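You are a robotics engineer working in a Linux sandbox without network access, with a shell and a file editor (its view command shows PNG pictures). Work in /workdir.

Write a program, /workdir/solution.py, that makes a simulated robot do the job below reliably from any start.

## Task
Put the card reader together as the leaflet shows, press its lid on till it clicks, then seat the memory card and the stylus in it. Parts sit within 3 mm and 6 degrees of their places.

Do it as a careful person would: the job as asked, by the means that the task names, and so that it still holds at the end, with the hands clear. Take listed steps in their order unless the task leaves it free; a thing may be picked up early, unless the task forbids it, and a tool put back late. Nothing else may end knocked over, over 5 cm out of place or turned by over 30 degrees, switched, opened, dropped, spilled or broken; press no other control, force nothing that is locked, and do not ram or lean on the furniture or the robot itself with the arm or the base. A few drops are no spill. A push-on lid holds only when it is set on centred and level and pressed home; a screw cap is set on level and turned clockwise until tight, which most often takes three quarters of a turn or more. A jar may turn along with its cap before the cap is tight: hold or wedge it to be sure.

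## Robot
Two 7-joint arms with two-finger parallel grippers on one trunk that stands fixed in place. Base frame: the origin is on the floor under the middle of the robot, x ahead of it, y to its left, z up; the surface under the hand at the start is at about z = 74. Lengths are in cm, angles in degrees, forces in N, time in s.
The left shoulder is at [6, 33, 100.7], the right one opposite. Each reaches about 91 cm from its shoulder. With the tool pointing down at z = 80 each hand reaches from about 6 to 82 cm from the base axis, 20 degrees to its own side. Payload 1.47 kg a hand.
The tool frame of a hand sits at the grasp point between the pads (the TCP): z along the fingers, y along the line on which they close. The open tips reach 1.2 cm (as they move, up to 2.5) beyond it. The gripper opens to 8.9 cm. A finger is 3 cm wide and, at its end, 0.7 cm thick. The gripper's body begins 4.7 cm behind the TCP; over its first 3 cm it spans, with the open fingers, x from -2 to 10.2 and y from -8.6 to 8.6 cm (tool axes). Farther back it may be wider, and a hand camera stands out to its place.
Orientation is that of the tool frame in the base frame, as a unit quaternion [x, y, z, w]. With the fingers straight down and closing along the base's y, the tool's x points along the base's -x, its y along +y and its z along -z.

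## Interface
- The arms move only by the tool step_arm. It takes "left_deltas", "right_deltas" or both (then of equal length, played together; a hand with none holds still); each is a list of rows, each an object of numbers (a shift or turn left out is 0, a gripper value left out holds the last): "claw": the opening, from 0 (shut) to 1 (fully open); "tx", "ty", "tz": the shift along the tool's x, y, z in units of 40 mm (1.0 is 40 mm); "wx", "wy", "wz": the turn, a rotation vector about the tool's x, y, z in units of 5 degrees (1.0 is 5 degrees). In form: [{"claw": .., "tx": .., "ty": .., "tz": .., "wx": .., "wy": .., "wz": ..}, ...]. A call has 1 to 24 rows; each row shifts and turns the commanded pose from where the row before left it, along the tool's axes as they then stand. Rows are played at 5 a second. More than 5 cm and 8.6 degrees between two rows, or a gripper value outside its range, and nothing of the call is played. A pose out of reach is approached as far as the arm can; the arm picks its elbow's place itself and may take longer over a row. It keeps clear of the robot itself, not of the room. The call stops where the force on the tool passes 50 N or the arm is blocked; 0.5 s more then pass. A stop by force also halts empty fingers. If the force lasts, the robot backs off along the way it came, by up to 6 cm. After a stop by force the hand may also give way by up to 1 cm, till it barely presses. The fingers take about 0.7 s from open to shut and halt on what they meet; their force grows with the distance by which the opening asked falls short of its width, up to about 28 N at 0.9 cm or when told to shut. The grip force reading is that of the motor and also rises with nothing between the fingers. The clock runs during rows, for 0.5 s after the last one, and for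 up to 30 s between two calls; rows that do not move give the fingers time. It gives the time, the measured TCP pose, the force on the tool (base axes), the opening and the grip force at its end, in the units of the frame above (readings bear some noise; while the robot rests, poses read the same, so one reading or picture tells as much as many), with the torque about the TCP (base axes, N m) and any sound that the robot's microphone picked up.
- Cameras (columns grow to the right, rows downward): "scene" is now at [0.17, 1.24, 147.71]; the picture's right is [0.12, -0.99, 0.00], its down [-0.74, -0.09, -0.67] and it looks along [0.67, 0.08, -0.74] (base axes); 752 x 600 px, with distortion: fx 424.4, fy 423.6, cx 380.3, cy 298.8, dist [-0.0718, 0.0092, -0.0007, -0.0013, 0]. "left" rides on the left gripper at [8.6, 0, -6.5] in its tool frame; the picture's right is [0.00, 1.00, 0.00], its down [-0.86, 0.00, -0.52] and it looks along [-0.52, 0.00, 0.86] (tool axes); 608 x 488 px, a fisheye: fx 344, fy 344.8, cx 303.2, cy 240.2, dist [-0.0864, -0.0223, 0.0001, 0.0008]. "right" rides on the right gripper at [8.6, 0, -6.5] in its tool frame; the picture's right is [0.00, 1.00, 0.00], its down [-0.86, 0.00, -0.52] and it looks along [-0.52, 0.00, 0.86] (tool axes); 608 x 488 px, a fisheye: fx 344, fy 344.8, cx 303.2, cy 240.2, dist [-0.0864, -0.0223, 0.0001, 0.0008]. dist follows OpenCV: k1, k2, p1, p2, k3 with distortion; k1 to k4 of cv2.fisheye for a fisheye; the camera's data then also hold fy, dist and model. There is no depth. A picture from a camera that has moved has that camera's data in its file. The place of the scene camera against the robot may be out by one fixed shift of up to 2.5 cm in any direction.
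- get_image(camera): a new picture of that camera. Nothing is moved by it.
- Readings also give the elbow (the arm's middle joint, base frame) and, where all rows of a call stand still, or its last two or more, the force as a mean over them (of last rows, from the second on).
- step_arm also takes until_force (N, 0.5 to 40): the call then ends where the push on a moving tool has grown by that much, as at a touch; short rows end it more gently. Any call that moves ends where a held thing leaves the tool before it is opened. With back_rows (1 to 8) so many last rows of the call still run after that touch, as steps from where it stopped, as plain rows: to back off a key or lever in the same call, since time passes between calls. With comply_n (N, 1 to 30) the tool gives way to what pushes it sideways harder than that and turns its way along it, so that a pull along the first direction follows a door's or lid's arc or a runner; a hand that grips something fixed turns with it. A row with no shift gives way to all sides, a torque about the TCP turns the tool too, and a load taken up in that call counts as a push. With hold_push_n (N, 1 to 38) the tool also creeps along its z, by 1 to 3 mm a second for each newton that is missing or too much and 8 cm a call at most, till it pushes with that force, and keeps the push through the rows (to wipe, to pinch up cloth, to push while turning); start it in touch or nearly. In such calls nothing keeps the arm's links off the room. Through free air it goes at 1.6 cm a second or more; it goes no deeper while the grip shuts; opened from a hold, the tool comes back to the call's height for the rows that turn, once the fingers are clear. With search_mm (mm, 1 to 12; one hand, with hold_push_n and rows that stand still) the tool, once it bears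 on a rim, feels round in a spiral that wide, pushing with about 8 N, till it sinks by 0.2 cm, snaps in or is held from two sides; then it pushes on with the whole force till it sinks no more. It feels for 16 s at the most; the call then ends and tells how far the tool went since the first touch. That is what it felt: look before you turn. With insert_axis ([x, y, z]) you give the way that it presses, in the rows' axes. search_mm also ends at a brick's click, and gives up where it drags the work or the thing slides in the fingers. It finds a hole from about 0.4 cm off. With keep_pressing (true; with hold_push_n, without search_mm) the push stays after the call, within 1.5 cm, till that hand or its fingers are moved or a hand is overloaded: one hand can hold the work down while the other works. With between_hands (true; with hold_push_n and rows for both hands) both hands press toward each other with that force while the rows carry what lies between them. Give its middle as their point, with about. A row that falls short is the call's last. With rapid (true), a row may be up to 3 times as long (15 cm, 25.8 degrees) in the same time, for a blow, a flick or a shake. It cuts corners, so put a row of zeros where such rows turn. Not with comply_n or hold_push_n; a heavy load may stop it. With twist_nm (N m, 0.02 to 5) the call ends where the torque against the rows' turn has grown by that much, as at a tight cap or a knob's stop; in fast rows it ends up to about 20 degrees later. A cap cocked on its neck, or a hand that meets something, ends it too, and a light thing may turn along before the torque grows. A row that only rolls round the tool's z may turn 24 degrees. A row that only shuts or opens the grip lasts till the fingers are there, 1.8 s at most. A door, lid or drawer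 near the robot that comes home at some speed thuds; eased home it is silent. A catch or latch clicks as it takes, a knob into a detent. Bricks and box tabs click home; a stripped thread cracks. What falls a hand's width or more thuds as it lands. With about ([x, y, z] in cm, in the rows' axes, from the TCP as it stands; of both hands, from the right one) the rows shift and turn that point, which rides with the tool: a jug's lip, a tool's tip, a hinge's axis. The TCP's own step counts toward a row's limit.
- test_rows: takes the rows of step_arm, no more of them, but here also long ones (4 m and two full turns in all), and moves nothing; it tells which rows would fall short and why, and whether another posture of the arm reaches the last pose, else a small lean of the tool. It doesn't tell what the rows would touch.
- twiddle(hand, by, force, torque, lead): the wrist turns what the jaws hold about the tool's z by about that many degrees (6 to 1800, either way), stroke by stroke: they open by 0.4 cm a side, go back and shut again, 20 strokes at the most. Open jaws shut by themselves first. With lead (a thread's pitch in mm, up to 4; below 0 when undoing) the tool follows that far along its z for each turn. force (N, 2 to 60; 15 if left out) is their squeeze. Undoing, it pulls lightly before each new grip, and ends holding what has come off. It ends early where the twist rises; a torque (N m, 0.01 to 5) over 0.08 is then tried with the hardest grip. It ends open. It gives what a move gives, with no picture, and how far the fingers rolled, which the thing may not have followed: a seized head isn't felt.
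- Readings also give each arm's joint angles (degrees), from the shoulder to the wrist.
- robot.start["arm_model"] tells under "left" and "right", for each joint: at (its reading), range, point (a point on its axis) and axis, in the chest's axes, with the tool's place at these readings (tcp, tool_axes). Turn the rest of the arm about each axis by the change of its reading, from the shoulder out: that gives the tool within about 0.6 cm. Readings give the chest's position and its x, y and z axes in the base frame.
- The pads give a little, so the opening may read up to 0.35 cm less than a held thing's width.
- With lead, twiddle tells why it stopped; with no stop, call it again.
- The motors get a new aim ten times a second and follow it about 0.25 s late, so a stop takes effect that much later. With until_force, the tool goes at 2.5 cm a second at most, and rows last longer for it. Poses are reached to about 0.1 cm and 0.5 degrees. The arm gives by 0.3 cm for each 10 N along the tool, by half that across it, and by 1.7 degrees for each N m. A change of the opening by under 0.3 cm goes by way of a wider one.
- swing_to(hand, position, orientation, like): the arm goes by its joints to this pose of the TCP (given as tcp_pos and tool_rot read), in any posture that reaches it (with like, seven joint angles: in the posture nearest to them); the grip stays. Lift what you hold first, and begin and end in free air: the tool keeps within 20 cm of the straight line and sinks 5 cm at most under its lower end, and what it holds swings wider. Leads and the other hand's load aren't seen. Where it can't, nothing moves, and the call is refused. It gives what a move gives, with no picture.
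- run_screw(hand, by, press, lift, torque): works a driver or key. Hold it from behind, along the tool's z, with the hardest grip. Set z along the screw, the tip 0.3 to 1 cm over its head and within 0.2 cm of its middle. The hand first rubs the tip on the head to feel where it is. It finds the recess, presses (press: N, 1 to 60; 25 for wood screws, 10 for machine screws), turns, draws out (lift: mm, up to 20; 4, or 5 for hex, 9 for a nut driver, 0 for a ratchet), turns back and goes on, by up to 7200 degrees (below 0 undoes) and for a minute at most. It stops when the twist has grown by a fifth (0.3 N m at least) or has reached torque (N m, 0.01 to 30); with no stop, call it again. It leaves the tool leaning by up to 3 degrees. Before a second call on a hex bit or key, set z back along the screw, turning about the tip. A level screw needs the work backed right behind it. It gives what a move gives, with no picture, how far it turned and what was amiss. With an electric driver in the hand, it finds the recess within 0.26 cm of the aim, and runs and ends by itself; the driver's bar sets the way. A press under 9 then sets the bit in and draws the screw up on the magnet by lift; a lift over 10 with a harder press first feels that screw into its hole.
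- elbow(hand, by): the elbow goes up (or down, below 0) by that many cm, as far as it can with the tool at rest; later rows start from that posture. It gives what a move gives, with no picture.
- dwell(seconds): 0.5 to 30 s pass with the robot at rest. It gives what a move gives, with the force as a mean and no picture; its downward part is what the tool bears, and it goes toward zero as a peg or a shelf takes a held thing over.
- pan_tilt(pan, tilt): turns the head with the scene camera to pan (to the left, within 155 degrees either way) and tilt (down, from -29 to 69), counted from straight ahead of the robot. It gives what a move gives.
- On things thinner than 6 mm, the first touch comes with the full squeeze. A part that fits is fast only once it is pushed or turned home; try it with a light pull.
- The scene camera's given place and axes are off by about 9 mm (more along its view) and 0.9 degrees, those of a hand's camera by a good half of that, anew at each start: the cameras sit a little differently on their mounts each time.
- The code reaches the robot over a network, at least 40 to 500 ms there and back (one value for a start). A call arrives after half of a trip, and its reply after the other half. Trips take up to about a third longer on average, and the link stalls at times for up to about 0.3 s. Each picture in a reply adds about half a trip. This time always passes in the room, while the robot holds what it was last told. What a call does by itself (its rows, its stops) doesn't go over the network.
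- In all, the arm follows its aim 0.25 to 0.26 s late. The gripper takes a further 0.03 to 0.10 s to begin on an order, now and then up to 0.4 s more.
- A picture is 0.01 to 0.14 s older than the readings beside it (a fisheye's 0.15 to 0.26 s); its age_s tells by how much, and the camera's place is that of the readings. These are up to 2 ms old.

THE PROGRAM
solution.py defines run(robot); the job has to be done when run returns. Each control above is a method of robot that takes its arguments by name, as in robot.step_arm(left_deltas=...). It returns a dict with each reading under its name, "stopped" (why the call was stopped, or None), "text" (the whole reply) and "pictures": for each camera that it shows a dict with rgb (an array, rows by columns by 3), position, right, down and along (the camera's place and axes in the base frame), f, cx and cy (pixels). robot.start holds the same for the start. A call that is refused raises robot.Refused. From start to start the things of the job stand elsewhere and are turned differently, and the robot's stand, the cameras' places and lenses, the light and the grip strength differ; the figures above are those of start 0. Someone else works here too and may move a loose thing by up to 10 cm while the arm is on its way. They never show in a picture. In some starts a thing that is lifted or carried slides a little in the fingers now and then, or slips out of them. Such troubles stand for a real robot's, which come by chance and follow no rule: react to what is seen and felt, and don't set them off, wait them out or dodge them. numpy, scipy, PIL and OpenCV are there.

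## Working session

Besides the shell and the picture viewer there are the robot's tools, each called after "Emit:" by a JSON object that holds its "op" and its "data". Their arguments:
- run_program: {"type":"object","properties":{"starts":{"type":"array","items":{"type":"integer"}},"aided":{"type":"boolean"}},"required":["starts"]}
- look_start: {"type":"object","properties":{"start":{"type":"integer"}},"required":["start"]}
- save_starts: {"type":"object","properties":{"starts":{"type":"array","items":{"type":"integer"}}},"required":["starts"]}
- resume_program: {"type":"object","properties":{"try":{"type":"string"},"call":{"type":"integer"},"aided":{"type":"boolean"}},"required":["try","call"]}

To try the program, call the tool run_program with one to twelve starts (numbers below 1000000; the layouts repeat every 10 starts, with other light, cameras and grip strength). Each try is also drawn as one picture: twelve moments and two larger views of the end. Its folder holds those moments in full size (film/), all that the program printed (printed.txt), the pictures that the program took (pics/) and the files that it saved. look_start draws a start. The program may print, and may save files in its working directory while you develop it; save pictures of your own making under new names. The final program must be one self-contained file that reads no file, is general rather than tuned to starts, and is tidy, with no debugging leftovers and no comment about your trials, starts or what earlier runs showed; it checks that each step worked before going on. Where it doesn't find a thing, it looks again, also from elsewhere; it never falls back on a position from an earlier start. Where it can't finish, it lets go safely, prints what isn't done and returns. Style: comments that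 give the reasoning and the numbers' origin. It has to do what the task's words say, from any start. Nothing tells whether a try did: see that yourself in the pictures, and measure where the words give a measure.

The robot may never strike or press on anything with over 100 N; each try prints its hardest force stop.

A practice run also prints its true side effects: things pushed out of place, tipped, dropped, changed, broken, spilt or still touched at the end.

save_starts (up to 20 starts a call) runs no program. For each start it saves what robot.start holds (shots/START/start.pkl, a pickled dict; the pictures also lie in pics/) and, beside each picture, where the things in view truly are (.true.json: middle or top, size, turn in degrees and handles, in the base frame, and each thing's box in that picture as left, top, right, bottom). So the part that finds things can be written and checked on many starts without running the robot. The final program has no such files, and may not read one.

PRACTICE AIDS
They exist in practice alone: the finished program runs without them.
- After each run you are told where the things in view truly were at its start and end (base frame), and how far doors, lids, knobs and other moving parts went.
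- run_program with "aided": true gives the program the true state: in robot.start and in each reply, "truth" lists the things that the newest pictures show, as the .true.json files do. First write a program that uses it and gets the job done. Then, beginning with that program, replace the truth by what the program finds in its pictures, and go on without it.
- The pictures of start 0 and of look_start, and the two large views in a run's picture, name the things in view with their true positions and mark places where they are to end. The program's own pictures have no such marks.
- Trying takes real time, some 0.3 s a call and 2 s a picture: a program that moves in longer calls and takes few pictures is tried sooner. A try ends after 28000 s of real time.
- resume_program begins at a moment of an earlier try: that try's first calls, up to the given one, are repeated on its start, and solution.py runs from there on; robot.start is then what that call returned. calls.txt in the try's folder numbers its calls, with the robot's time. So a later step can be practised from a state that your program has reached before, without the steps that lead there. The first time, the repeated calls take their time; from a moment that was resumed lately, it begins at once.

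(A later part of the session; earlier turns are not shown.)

```bash
cd /workdir && cat src/60_cell.py && cat src/25_hand.py
```

```text
# ---------------------------------------------------------------------------
# Keeping track of the things on the table
# ---------------------------------------------------------------------------
# Things that are easy to tell come first; what they cover is not searched for the rest.
SEARCH_ORDER = HOLDERS + ('lid', 'battery', 'board', 'button', 'pipe', 'card', 'sleeve', 'stylus',
                          'shell')
# Table points for the two hands to look at; a picture from 24 cm covers about 40 by 30 cm.
SURVEY = [(48, 32), (48, 8), (72, 10), (72, 34), (48, -28), (50, -6), (74, -6), (74, -28)]
CLOSER_SURVEY = [(36, 20), (60, 22), (60, 46), (82, 22), (84, 4), (36, -16), (62, -16), (60, -42),
                 (84, -18)]
AROUND = [(3, 6), (-7, 0), (3, -6)]  # seen from three sides, a thing seldom glares in more than one


def nearest_alike(name, p, like):
    """Of the poses that look the same as p, the one that is turned least against another."""
    if name in REVERSIBLE and p[:3, 2] @ like[:3, 2] < 0:
        p = end_over_end(name, p)
    if name in ROUND:
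        return pose(p[:3, 3], least_turn(like[:3, 2], p[:3, 2]) @ like[:3, :3])
    return max((p @ turn for turn in SYMMETRIES[name]),
               key=lambda q: np.trace(q[:3, :3].T @ like[:3, :3]))


class Cell:
    """The two arms and what is known of the table."""

    def __init__(self, robot):
        self.robot = robot
        self.arms = [Arm(robot, 'left'), Arm(robot, 'right')]
        self.things = {}  # the pose of each thing, as last seen
        self.lost = set(SEARCH_ORDER)  # things whose pose is unknown or no longer to be trusted
        self.seated = []  # the parts of the reader so far
        self.vain_searches = collections.Counter()

    def other(self, arm):
        return self.arms[1 - self.arms.index(arm)]

    def standing(self, *without):
        """The things that are not in a hand."""
        held = tuple(arm.load[0] for arm in self.arms if arm.load)
        return {name: p for name, p in self.things.items() if name not in without + held}

    def relief(self, *without):
        return Relief(self.standing(*without))

    def park(self, arm):
        """Out to the side and up, clear of the other arm and of the scene camera's view."""
        if norm(arm.aim[:3, 3] - arm.home[:3, 3]) > 4:
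            arm.travel(arm.home, self.relief())
            if abs(arm.joints[2]) > 20 and not arm.load:
                arm.swing_home()

    def look_at(self, point, distance=24):
        """A picture of a table point, by the nearer empty hand and as much from above as may be."""
        point = np.array([point[0], point[1], TABLE])
        arm = min((arm for arm in self.arms if not arm.load), key=lambda a: -a.sign * point[1])
        self.park(self.other(arm))
        outward = unit(np.cross(point - arm.shoulder, UP))
        tools, costs = [], []
        for yaw, slope in itertools.product(range(0, 360, 30), range(0, 61, 10)):
            ray = spin(slope * outward) @ -UP
            rot = least_turn(attitude(yaw) @ FREE_SIGHT, ray) @ attitude(yaw)
            tools.append(pose(point - distance * ray - rot @ arm.camera_on_tool[:3, 3], rot))
            costs.append((slope / 20) ** 2 + abs(wrap(yaw - yaw_and_lean(arm.aim)[0])) / 200)
        tools, relief = np.array(tools), self.relief()
        costs += strain(arm.shoulder, tools)
        costs[relief.room(relief.wide, tools, arm.points(FULL_OPENING) * 1.1) < 3] = np.inf
        if not np.isfinite(costs.min()):
            return []
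        arm.travel(tools[costs.argmin()], relief, FULL_OPENING)
        return [arm.look()]

    def survey(self):
        """The first look round: the leaflet to keep clear of, the cameras' seats, then all parts."""
        for arm in self.arms:
            self.park(arm)
        leaflet = find_leaflet(View(self.robot.get_image(camera='scene')['pictures']['scene'], Mount()))
        if leaflet is not None:  # this camera sets it up to 4.5 cm too far back
            self.things['leaflet'] = leaflet @ pose([0, -3.5, 0])
        views = [view for point in SURVEY for view in self.look_at(point)]
        for arm in self.arms:
            calibrate([view for view in views if view.mount is arm.mount])
        if leaflet is not None:
            self.things['leaflet'] = refine_leaflet(leaflet, views)
        self.review(views)
        recalibrate(views, self.things)
        self.review(views)

    def search(self, name):
        """Looks for a thing where it was last seen or glimpsed, then all over the table."""
        views = []
        for points, distance in (([], 0), (SURVEY, 24), (CLOSER_SURVEY, 20)):
            if points:
                views += [view for point in points for view in self.look_at(point, distance)]
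                self.review(views)
            if name in self.lost and name in self.things:
                middle = centre_of(name, self.things[name])[:2]
                close = [view for aside in AROUND for view in self.look_at(middle + aside, 20)]
                self.review(close)
                views += close
            if name not in self.lost:
                return
        self.vain_searches[name] += 1
        if name not in self.seated:
            self.things.pop(name, None)
        raise Trouble(f'the {name} is nowhere to be seen')

    def review(self, views):
        """Looks in new pictures for the lost things, and checks the known parts against them."""
        lost = set(self.lost)
        self.find_again(lost, views)  # first, since one of them may now hide a known part
        if self.seated:
            self.follow_reader(views)
        for name in STEPS:
            if name in self.standing(*lost):
                self.check(name, views)
        self.find_again(self.lost - lost, views)

    def find_again(self, names, views):
        for name in SEARCH_ORDER:
            if name in names and name not in self.seated:
                guess = find(name, views, self.standing(*self.lost))
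                if guess and guess.agreement > SEEN:
                    self.lost.discard(name)
                if guess and (name in STEPS or name not in self.lost):
                    self.things[name] = guess.pose  # of a part, even a glimpse tells where to look

    def check(self, name, views):
        """Measures a part again, if it is in sight, and notes whether it has left its place."""
        near = sharpest(views, centre_of(name, self.things[name]), self.things, name, 2)
        if not near or self.covered(name) or name in self.seated and name in ('shell', self.landmark()):
            return
        guess = measure(name, self.things[name], near, self.standing())
        if name in self.seated:  # so little of it shows that a free fit may wander
            seat = nearest_alike(name, self.seat(name), self.things[name])
            in_seat = Guess(SHAPES[name], seat, [0.15, 0.15, 0.15, 1.5, 1.5, 1.5])
            fit([in_seat], near, (4, 2, 1.5), scene_of(self.standing(name)))
            guess = in_seat if in_seat.agreement > min(SURE, guess.agreement - 0.12) else guess
        if guess.in_sight < 30:
            return
        if guess.agreement > SEEN:
            self.things[name] = guess.pose
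        elif guess.agreement < GLIMPSED:
            self.lost.add(name)
        if name in self.seated and (name in self.lost or not self.in_seat(name, slack=2)):
            self.seated.remove(name)

    def covered(self, name):
        """Whether this is a part of the reader with the lid over it, even if askew."""
        return (name in self.seated and STEPS.index(name) < STEPS.index('lid')
                and 'lid' in self.standing(*self.lost - {*self.seated}) and self.misfit('lid')[0] < 6.5)

    def landmark(self):
        """The part by which the reader is best told."""
        return next((name for name in ('lid', 'board', 'shell') if name in self.seated), None)

    def move_reader(self, name, p):
        """Takes all of the reader along to a new pose of one of its parts, flat on the table."""
        was = self.things[name]
        turn = rz(heading(p[:3, 0]) - heading(was[:3, 0]))
        change = pose([*p[:2, 3], was[2, 3]], turn) @ pose(-was[:3, 3])
        for part in self.seated:
            self.things[part] = change @ self.things[part]

    def follow_reader(self, views):
        """Finds the reader again, should it have been pushed."""
        name = self.landmark()
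        if self.covered(name):
            return self.lost.discard(name)
        near = sharpest(views, centre_of(name, self.things[name]), self.things, name, 2)
        guess = measure(name, self.things[name], near, self.standing()) if near else None
        if guess and guess.agreement < SEEN + 0.1 or name in self.lost:
            self.lost.add(name)
            guess = find(name, views, self.standing(*self.seated, *self.lost))
        if guess and guess.agreement > SEEN:
            self.move_reader(name, guess.pose)
            self.lost.discard(name)
        return None

    def seat(self, name):
        host, at, _ = SEATS[name]
        return pose(apply(self.things[host], at), rz(heading(self.things[host][:3, 0])))

    def misfit(self, name):
        """How far a part is from its seat: sideways and upward (cm), tilted and turned (degrees)."""
        p = self.things[name]
        off = inverse(nearest_alike(name, self.seat(name), p)) @ p
        shift = centre_of(name, off) - SHAPES[name].centre
        return norm(shift[:2]), shift[2], angle_between(off[:3, 2], UP), abs(heading(off[:3, 0]))

    def in_seat(self, name, slack=1):
        """Within two thirds of the task's 3 mm; parts lean in their play by nearly its 6 degrees."""
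        return (np.abs(self.misfit(name)) < slack * np.array([0.2, 0.2, 6, 4.5])).all()

    def free_spot(self, wish, room, *without):
        """The spot nearest to a wish, in easy reach of both hands, with that much room round it."""
        spots = grid(9, 24, 1.0) + [49, 0, TABLE]
        lack = np.maximum(room - self.room_round(spots, *without), 0)
        return spots[np.argmin(norm(spots[:, :2] - wish[:2], 1) + 4 * lack)]

    def room_round(self, spots, *without):
        """How far it is from each spot to the nearest thing, seen from above."""
        points = np.vstack([apply(p, shape.points[::5]) for shape, p in scene_of(self.standing(*without))])
        return KDTree(points[:, :2]).query(spots[:, :2])[0]


# ---------------------------------------------------------------------------
# The hand, in the tool's frame: the robot's description, and for the fingers
# what the hand's own camera shows of them.
# ---------------------------------------------------------------------------
DOWN = np.diag([-1.0, 1.0, -1.0])  # fingers down, camera toward the robot
FULL_OPENING = 8.88
PAD = 1.48  # half the width of a pad
FREE_SIGHT = ry(-19) @ UP  # from the camera to the middle of what the fingers leave of its picture


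def tip_depth(opening):
    """How far the finger tips reach beyond the TCP: they swing on links 5.5 cm long."""
    return np.sqrt(5.5 ** 2 - (opening / 2 - 0.9) ** 2) - 2.95


def block(x0, x1, y0, y1, z0, z1):
    return prism(rect(x0, x1, min(y0, y1), max(y0, y1)), z0, z1, (0.1, 0.1, 0.1))


@functools.lru_cache(None)
def finger_shape(opening):
    """Plate, pad and rib of both fingers. They look 2.2 mm shorter than a touch shows them to be."""
    h, t = opening / 2, tip_depth(opening) - 0.22
    solids = []
    for s in (-1, 1):
        on_plate = pose([0, s * (h + 0.09), t - 1.82], np.eye(3)[[1, 2, 0]])
        solids += [block(-1.52, 1.52, s * (h + 0.16), s * (h + 0.74), t - 3.55, t),
                   prism(oblong(3.72, 2 * PAD, 0.2), -0.07, 0.07, (0.1, 0.1, 0.1), place=on_plate),
                   block(-0.75, 0.75, s * (h + 0.74), s * (h + 1.42), t - 3.5, t - 0.96)]
    return Shape(solids)


@functools.lru_cache(None)
def knuckle_shape(opening):
    """Rough blocks round the links and the palm, which hide the bottom of the picture."""
    h, t = opening / 2, tip_depth(opening)
    return Shape([block(-1.9, 1.9, s * (h + 0.1), s * (h + 5), -7, t - 3.3) for s in (-1, 1)]
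                 + [block(-2, 2, -7, 7, -8, -3.3)], 5)


def skin(x0, x1, y0, y1, z0, z1, spacing):
    """Points all over the outside of a block, and of its mirror image on the other finger."""
    ends = np.array([[x0, y0, z0], [x1, y1, z1]])
    steps = [np.linspace(a, b, int(np.ceil((b - a) / spacing)) + 1) for a, b in ends.T]
    points = np.stack(np.meshgrid(*steps), -1).reshape(-1, 3)
    points = points[(points[:, None] == ends).any((1, 2))]
    return np.vstack([points, points * [1, -1, 1]])


@functools.lru_cache(None)
def hand_points(width, opening):
    """Points on the fingers, their links and the hand's body, between two openings."""
    shut, wide = width / 2, opening / 2
    t = max(tip_depth(width), tip_depth(opening))
    tips = np.vstack([skin(-1.52, 1.52, shut, wide + 0.74, t - 0.01, t, 0.3),
                      skin(-0.75, 0.75, wide + 0.9, wide + 1.42, t - 0.97, t - 0.96, 0.3)]
                     + [skin(x, x, shut, wide + 0.74, t - 3.6, t, 0.35) for x in (-1.52, 1.52)])
    links = np.vstack([skin(-1.3, 1.3, shut + 0.5, wide + 2.0, t - 5.3, t - 3.9, 0.7),
                       skin(-1.3, 1.3, wide + 2.0, wide + 3.4, t - 6.7, t - 5.3, 0.7)])
    body = np.vstack([skin(-1.5, 1.5, 0.7, max(wide + 3.7, 5.0), -8, -5.2, 1.4),  # palm
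                      skin(2, 10.2, 0.6, 1.8, -11, -4.7, 1.4),  # camera
                      skin(-3.8, 3.8, 0.7, 5.5, -14, -7.7, 1.6),  # housing
                      skin(-4.5, 4.5, 1.5, 4.5, -29, -14, 3.0)])  # wrist
    return np.unique(tips, axis=0), links, body
```

```bash
cd /workdir && sed -n 1,330p src/70_job.py
```

```text
# ---------------------------------------------------------------------------
# The job
# ---------------------------------------------------------------------------
WORK_SPOT = np.array([46.0, 0.0])  # here both hands reach the reader with any turn of the wrist
TOUCH = 3.0  # N; the force reading's noise stays under 2 N
SLIDES_HOME = {'card': 1.3}  # let go this far above its seat, it is guided the rest of the way
MOST_TRIES = 20  # moves and searches for one part; one to three do when nothing goes wrong


class Job(Cell):
    """Moves the parts, and checks each move."""

    def __init__(self, robot):
        super().__init__(robot)
        self.failed = []  # poses of the tool in which a grasp has gone wrong
        self.pressed = False  # whether the lid has been pressed since it was last picked up
        self.clicks_before = 0  # how many had been heard by then

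    def clicks(self):
        return sum(arm.clicks for arm in self.arms)

    def clicked(self):
        return self.clicks() > self.clicks_before

    def close_views(self, arm, tool, opening):
        """Pictures from over a grasp and from two sides of it, for a part's height and its marks."""
        above = raised(shifted(tool, -2 * tool[:3, 2]), 2.5)
        relief, views = self.relief(), []
        for sides in ([(6, 0, 0), (-6, 0, 0)], [(0, 6, 0), (0, -6, 0)], [(0, 0, 0)]):
            spots = np.array([raised(above @ pose(by), up) for up in (0, 2, 4, 7, 10) for by in sides])
            cost = strain(arm.shoulder, spots) + norm(spots[:, :3, 3] - above[:3, 3], 1)
            cost[relief.room(relief.wide, spots, arm.points(opening)) < 1] = np.inf
            if np.isfinite(cost.min()) or len(sides) == 1:
                arm.travel(spots[cost.argmin()], relief, opening)
                views.append(arm.look())
        return views

    def pick(self, name, move):
        """Looks closely at a part, then grips it as planned."""
        arm, planned = move.arm, move.start
        self.park(self.other(arm))
        self.failed.append(planned @ move.grasp)  # until it has worked
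        views = self.close_views(arm, planned @ move.grasp, min(move.width + 4, FULL_OPENING))
        others = scene_of(self.standing(name))
        start = best_pose(views, SHAPES[name], [planned], grid(1.2, 1.2, 0.08), others, toll=0.05)[1]
        guess = measure_with_marks(name, start, views, self.things, (8, 4, 2, 1.5))
        if guess.agreement < SURE:
            anew = find(name, views, self.standing(*self.lost))
            guess = anew if anew and anew.agreement > guess.agreement + 0.1 else guess
        if guess.agreement < SEEN:
            self.lost.add(name)
            raise Trouble(f'the {name} is not where it was')
        found = nearest_alike(name, guess.pose, planned)
        self.things[name] = found
        if norm(apply(found, SHAPES[name].corners) - apply(planned, SHAPES[name].corners), 1).max() > 0.7:
            self.failed.pop()
            raise Trouble(f'the {name} lies differently from what was thought')

        grasp = found @ move.grasp
        target = grasp @ inverse(views[-1].tool) @ arm.tcp
        arm.travel(raised(target, 2.5), self.relief(), move.width + 2 * GAP)
        self.lost.add(name)  # from here on the fingers may have moved it
        self.seated = [part for part in self.seated if part != name]
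        stopped = arm.move(target, 0.3, until_force=TOUCH + 1)
        for _ in range(2):
            if not stopped and norm(arm.tcp[:3, 3] - target[:3, 3]) > 0.1:
                stopped = arm.play([target] * 2, until_force=TOUCH + 1)
        if stopped and arm.tcp[2, 3] > target[2, 3] + 0.2:
            raise Trouble(f'the fingers met something on their way to the {name}')
        if move.pinch and not stopped:
            arm.move(raised(target, -0.4), 0.05, until_force=TOUCH)
        arm.width = move.width
        arm.grip(0)
        if not arm.holds() or arm.opening > move.width + 0.3:
            arm.grip(arm.opening + 2 * GAP + move.width * (not arm.holds()))
            raise Trouble(f'the fingers missed the {name}')
        arm.load = (name, inverse(grasp) @ raised(found, target[2, 3] - arm.tcp[2, 3]))
        self.lost.discard(name)
        self.failed.pop()
        if name == 'lid':
            self.pressed, self.clicks_before = False, self.clicks()

    def lift(self, arm):
        """Slowly out of whatever the part stands in."""
        if arm.move(raised(arm.aim, 1.5), 0.4):
            raise Trouble(f'the {arm.load[0]} did not come up')

    def release(self, arm):
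        name, in_hand = arm.load
        self.things[name] = arm.tcp @ in_hand
        arm.load = None
        arm.grip(arm.width + 2 * GAP)
        clear = raised(arm.aim, 2.4)  # the deepest grasp
        arm.play(line(arm.aim, clear, 0.4))
        arm.play([raised(clear, 1.5)] * 4, min(arm.width + 4, FULL_OPENING))

    def watch(self, holder, tool, *points):
        """Sets the idle hand's camera to look aslant at points, clear of the holder's way to a pose.

        The holder's own camera can't tell how a part slides or pivots between the pads;
        this one can, if it looks partly along the line on which they close.
        """
        arm, relief = self.other(holder), self.relief()
        own, middle = arm.points(FULL_OPENING), np.mean(points, 0)
        body = holder.points(min(holder.width + 4, FULL_OPENING))
        ends = (holder.aim, tool, raised(holder.aim, 3), raised(tool, 4))
        busy = np.vstack([apply(p, body) for p in ends + (between(*ends[2:], 0.5),)])
        tree = KDTree(busy)
        screens = [KDTree(busy[norm(busy - point, 1) > 6]) for point in points]
        options = []
        for bearing, distance in itertools.product(range(30, 166, 15), (24, 28, 33)):
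            rot = rz(bearing * arm.sign + 180) @ ry(-32) @ DOWN
            eye, _, along = (pose(rot=rot) @ arm.camera_on_tool)[:3, [3, 1, 2]].T
            place = pose(middle - distance * along - eye, rot)
            place = raised(place, max(1.5 - relief.room(relief.wide, place[None], own)[0], 0))
            hidden = [screen.query(np.linspace(point, place[:3, 3] + eye, 18)[3:])[0].min() < 2
                      for point, screen in zip(points, screens)]
            cost = (strain(arm.shoulder, place) + (distance - 24) / 5 + abs(bearing - 100) / 100
                    + 6 * max(0.65 - abs(along @ tool[:3, 1]), 0) + 3 * np.mean(hidden)
                    - (norm(place[:3, 3] - arm.aim[:3, 3]) < 1.5))
            # The points lie up to 3 cm apart, so 4 cm between them leave about 3 cm of air.
            if tree.query(apply(place, own))[0].min() > 4 and np.isfinite(cost):
                options.append((cost, place))
        if not options:
            raise Trouble('the other hand has no place to look on from')
        place = min(options, key=lambda option: option[0])[1]
        if norm(place[:3, 3] - arm.aim[:3, 3]) > 1.5:
            if norm(arm.aim[:3, 3] - middle) < 28:  # not straight past the holder
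                self.park(arm)
            arm.travel(place, relief, FULL_OPENING)

    def both_views(self, arm):
        own, side = arm.look(), self.other(arm).look()
        side.hand += own.hand
        # The two arms' ideas of the room differ by a few millimetres; a fit may take that out.
        side.mount = Mount(side.mount.error, 0.15, 0.2)
        return [own, side]

    def held_guess(self, arm, views, others):
        """Where the held part is. Between flat pads it can slide, pivot about their axis, or sit askew.

        Mostly it does none of these, and little of it is in sight. So each of them in turn
        is believed only where it accounts for plainly more edges.
        """
        name, in_hand = arm.load
        shape, tool = SHAPES[name], views[0].tool
        pivot = tool @ pose([0, 0, tip_depth(arm.width) - 0.6])
        pivoted = [ry(a) for a in (0, -5, 5, -10, 10, -17, 17, -25, 25)]
        askew = [rx(a) @ ry(b) for a in (0, -3, 3, -6, 6, -9, 9) for b in (0, -4, 4)]
        best, merit = None, -np.inf
        for turns, reach, slack, handicap in ((pivoted[:1], 0.16, [0.7, 0.7, 1], 1.0),
                                              (pivoted[:1], 0.96, [0.7, 0.7, 1], 1.1),
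                                              (pivoted, 0.96, [0.7, 4, 1], 1.2),
                                              (askew, 0.4, [4, 4, 4], 1.3)):
            start = best.pose if turns is askew else tool @ in_hand
            poses = [pivot @ pose(rot=turn) @ inverse(pivot) @ start for turn in turns]
            slides = grid(reach, reach, 0.08) @ (tool[:3, :3] @ rx(90)).T
            p = best_pose(views, shape, poses, slides, others, 1.5, toll=0.06)[1]
            guess = Guess(shape, p, [0.2, 0.1, 0.2] + slack, tool[:3, :3])
            fit([guess], views, (3, 1.5), others)
            # A point that is missed counts against a pose half as much as a found one for it.
            score = guess.in_sight * (1.5 * guess.agreement / handicap - 0.5)
            if score > merit:
                best, merit = guess, score
        return best

    def reader_guesses(self, name, views, others):
        """Guesses for the parts of the reader by which a part's seat is found, the surest first."""
        names = [self.landmark()] + [SEATS[name][0]] * (SEATS[name][0] != self.landmark())
        was = self.things[names[0]]
        others = others + scene_of(self.standing(names[0], name))
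        turns = [was @ pose(rot=rz(a)) for a in (0, -3, 3)]
        self.move_reader(names[0], best_pose(views, SHAPES[names[0]], turns, grid(0.7, 0.7, 0.07),
                                             others, 1.5, toll=0.1)[1])
        return {n: Guess(SHAPES[n], self.things[n], [0.2, 0.2, 0.1, 0.3, 0.3, 3]) for n in names}

    def adopt_reader(self, guesses):
        first = next(iter(guesses))
        if guesses[first].agreement < 0.3:
            self.lost.add(self.landmark())
            raise Trouble('the reader is not where it was')
        self.move_reader(first, guesses[first].pose)
        for name, guess in guesses.items():
            if guess.agreement > 0.3:
                self.things[name] = guess.pose

    def sight(self, arm):
        """Measures the held part and the reader, with both hands' cameras at once."""
        name = arm.load[0]
        views = self.both_views(arm)
        held = self.held_guess(arm, views, scene_of(self.standing()))
        hosts = self.reader_guesses(name, views, [(held.shape, held.pose)])
        fit([held, *hosts.values()], views, (4, 2, 1.5), scene_of(self.standing(*hosts)),
            [views[1].mount])
        self.adopt_reader(hosts)
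        if held.agreement < 0.25:
            raise Trouble(f'the {name} is not to be made out in the hand')
        arm.load = (name, inverse(views[0].tool) @ held.pose)
        if name == 'lid':  # once it has snapped on, nothing under it can be put right
            self.check_reader(views, [(held.shape, held.pose)])
            if self.still_to_do()[0] != name:
                raise Trouble(f'the {self.still_to_do()[0]} has left its seat')
        # From the camera's idea of the tool's pose to the arm's own, which the moves go by.
        return arm.tcp @ inverse(views[0].tool)

    def target(self, arm):
        """The tool's pose that puts the held part in its seat."""
        name, in_hand = arm.load
        held, seat = arm.tcp @ in_hand, self.seat(name)
        if name == 'stylus' and abs(heading(seat[:3, :3].T @ held[:3, 0])) > 20:
            seat = pose(seat[:3, 3], rz(heading(held[:3, 0])))  # it is turned once it is in
        return nearest_alike(name, seat, held) @ inverse(in_hand)

    def can_seat(self, arm):
        """Whether the arm reaches, and the fingers have room, with the part held as it now is."""
        tool, relief = raised(self.target(arm), SLIDES_HOME.get(arm.load[0], 0))[None], self.relief()
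        points = np.vstack(hand_points(arm.width, arm.width))
        stretch, _, twist, _ = posture(arm.shoulder, tool[0])
        return stretch < 64.4 and abs(twist) < 165 and relief.room(relief.bare, tool, points)[0] > -0.15

    def beside(self, arm, home):
        """A pose like home, but low over the table next to the reader.

        There the part shows against the plain table, and neither it nor the fingers hide
        the reader from the hand's camera.
        """
        name, in_hand = arm.load
        relief, reader = self.relief(), self.things['shell']
        part = apply(home @ in_hand, SHAPES[name].points[::7])
        shifts = np.vstack([grid(13, 13, 1.0) + (TABLE + height - part[:, 2].min()) * UP
                            for height in (1.5, 3, 5)])
        outside = np.abs(apply(inverse(reader), part + shifts[:, None])[..., :2]) - [4.8, 2.8]
        gap = norm(np.maximum(outside, 0), -1).min(1)
        places = np.array([shifted(home, shift) for shift in shifts])
        eyes = (places @ arm.camera_on_tool)[:, :3, 3]
        cost = strain(arm.shoulder, places) + 0.15 * norm(shifts, 1) + 0.5 * shifts[:, 2]
        for point in (reader[:3, 3], self.seat(name)[:3, 3]):
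            cost += (np.degrees(np.arccos(unit(point - eyes) @ home[:3, :3] @ FREE_SIGHT)) / 28) ** 2
        cost += np.where(gap > 0.5, np.maximum(3 - gap, 0), 10)
        order = np.argsort(cost)[:500]
        clear = order[relief.room(relief.wide, places[order], arm.points()) > 1.0]
        return places[clear[0]] if len(clear) else raised(home, 4)

    def insert(self, arm, goal):
        """Carries the held part to its seat and lowers it in. Looks again if it doesn't go in."""
        name = arm.load[0]
        entry = SEATS[name][2]
        home = raised(goal, self.seat(name)[2, 3] - goal[2, 3]) @ inverse(arm.load[1])
        self.park(self.other(arm))
        stand_by = self.beside(arm, home)
        arm.travel(stand_by, self.relief())
        self.watch(arm, home, centre_of(name, stand_by @ arm.load[1]), goal[:3, 3] + entry * UP)
        for doubt in (0.08, 0.15):
            home = self.sight(arm) @ self.target(arm)
            if not self.can_seat(arm):
                raise Trouble(f'the {name} has slid too far in the fingers')
            arm.travel(raised(home, entry + 0.7), self.relief())
            if self.feel_in(arm, home, entry, doubt):
                break
            self.lift(arm)
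            arm.travel(stand_by, self.relief())
        else:
            self.unload(arm)  # it may be held otherwise than it seemed
            self.lost.add(self.landmark())  # or a close look may show what is in the way
            raise Trouble(f'the {name} does not go in')
        if arm.tcp[2, 3] - home[2, 3] > 0.1 and name != 'lid':
            arm.move(raised(arm.aim, home[2, 3] - arm.aim[2, 3] - 0.4), 0.1, until_force=8)

    @staticmethod
    def feel_in(arm, home, entry, doubt):
        """Lowers the part till it touches; while that is on the rim, tries the next likeliest spot.

        The clearances, 0.3 to 0.8 mm, are no wider than the cameras' doubt and the arm's
        scatter. Sliding on the rim under load would drag the reader, so it lifts each time.
        """
        spots = grid(0.4, 0.4, 0.02)
        chance = np.exp(-0.5 * (norm(spots, 1) / doubt) ** 2)
        for _ in range(8):
            aim = shifted(home, spots[chance.argmax()])
            over = raised(aim, entry + 0.3)
            start = raised(arm.aim, max(over[2, 3] - arm.aim[2, 3], 0))
            arm.play(line(arm.aim, start, 0.3) + line(start, over, 0.2)
                     + line(over, raised(aim, -0.3), 0.1), until_force=TOUCH)
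            if not arm.holds():
                raise Trouble(f'the {arm.load[0]} left the fingers')
            off = (arm.tcp - home)[:3, 3]
            if off[2] < entry - 0.3:
                return True
            chance *= 1 - 0.8 * np.exp(-0.5 * (norm((spots - off)[:, :2], 1) / 0.06) ** 2)
        return False

    def turn_in_seat(self, arm):
        """Turns the stylus in its sleeve, the way round that keeps the last joint off its stop."""
        name, in_hand = arm.load
        held = arm.tcp @ in_hand
        turn = wrap(heading(self.seat(name)[:3, 0]) - heading(held[:3, 0]))
        if abs(arm.twist + turn) > 180:
            turn -= 360 * np.sign(turn)
        angles = np.linspace(0, turn, int(abs(turn) / 6) + 2)
        arm.play([pose(held[:3, 3], rz(a) @ held[:3, :3]) @ inverse(in_hand) for a in np.r_[angles, turn]])

    def inspect(self, name, arm):
        """Looks with both cameras whether a part, let go of, is in its seat and the rest still are."""
        views = self.both_views(arm)
        if name == 'lid':
            return self.inspect_lid(views)
        hosts = self.reader_guesses(name, views, [(SHAPES[name], self.things[name])])
        others = scene_of(self.standing(name))
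        seat = nearest_alike(name, self.seat(name), self.things[name])
        shifts = np.vstack([raised(np.eye(4), z)[:3, 3] + grid(0.3, 0.3, 0.1)
                            for z in np.arange(-0.3, 1.0, 0.1)])
        start = best_pose(views, SHAPES[name], [self.things[name], seat], shifts, others, 1.5, 0.05)[1]
        part = Guess(SHAPES[name], start, [0.3, 0.3, 0.3, 6, 6, 8])
        fit([part, *hosts.values()], views, (6, 4, 2, 1.5), scene_of(self.standing(name, *hosts)),
            [views[1].mount])
        self.things[name] = right_way_round(name, part.pose, views, others)
        if part.agreement < SEEN:
            self.lost.add(name)
        self.adopt_reader(hosts)
        self.check_reader(views)
        return name not in self.lost and self.in_seat(name)

    def check_reader(self, views, in_hand=()):
        for view in views:
            view.hand = view.hand + list(in_hand)
        for name in list(self.seated):
            self.check(name, views)
```

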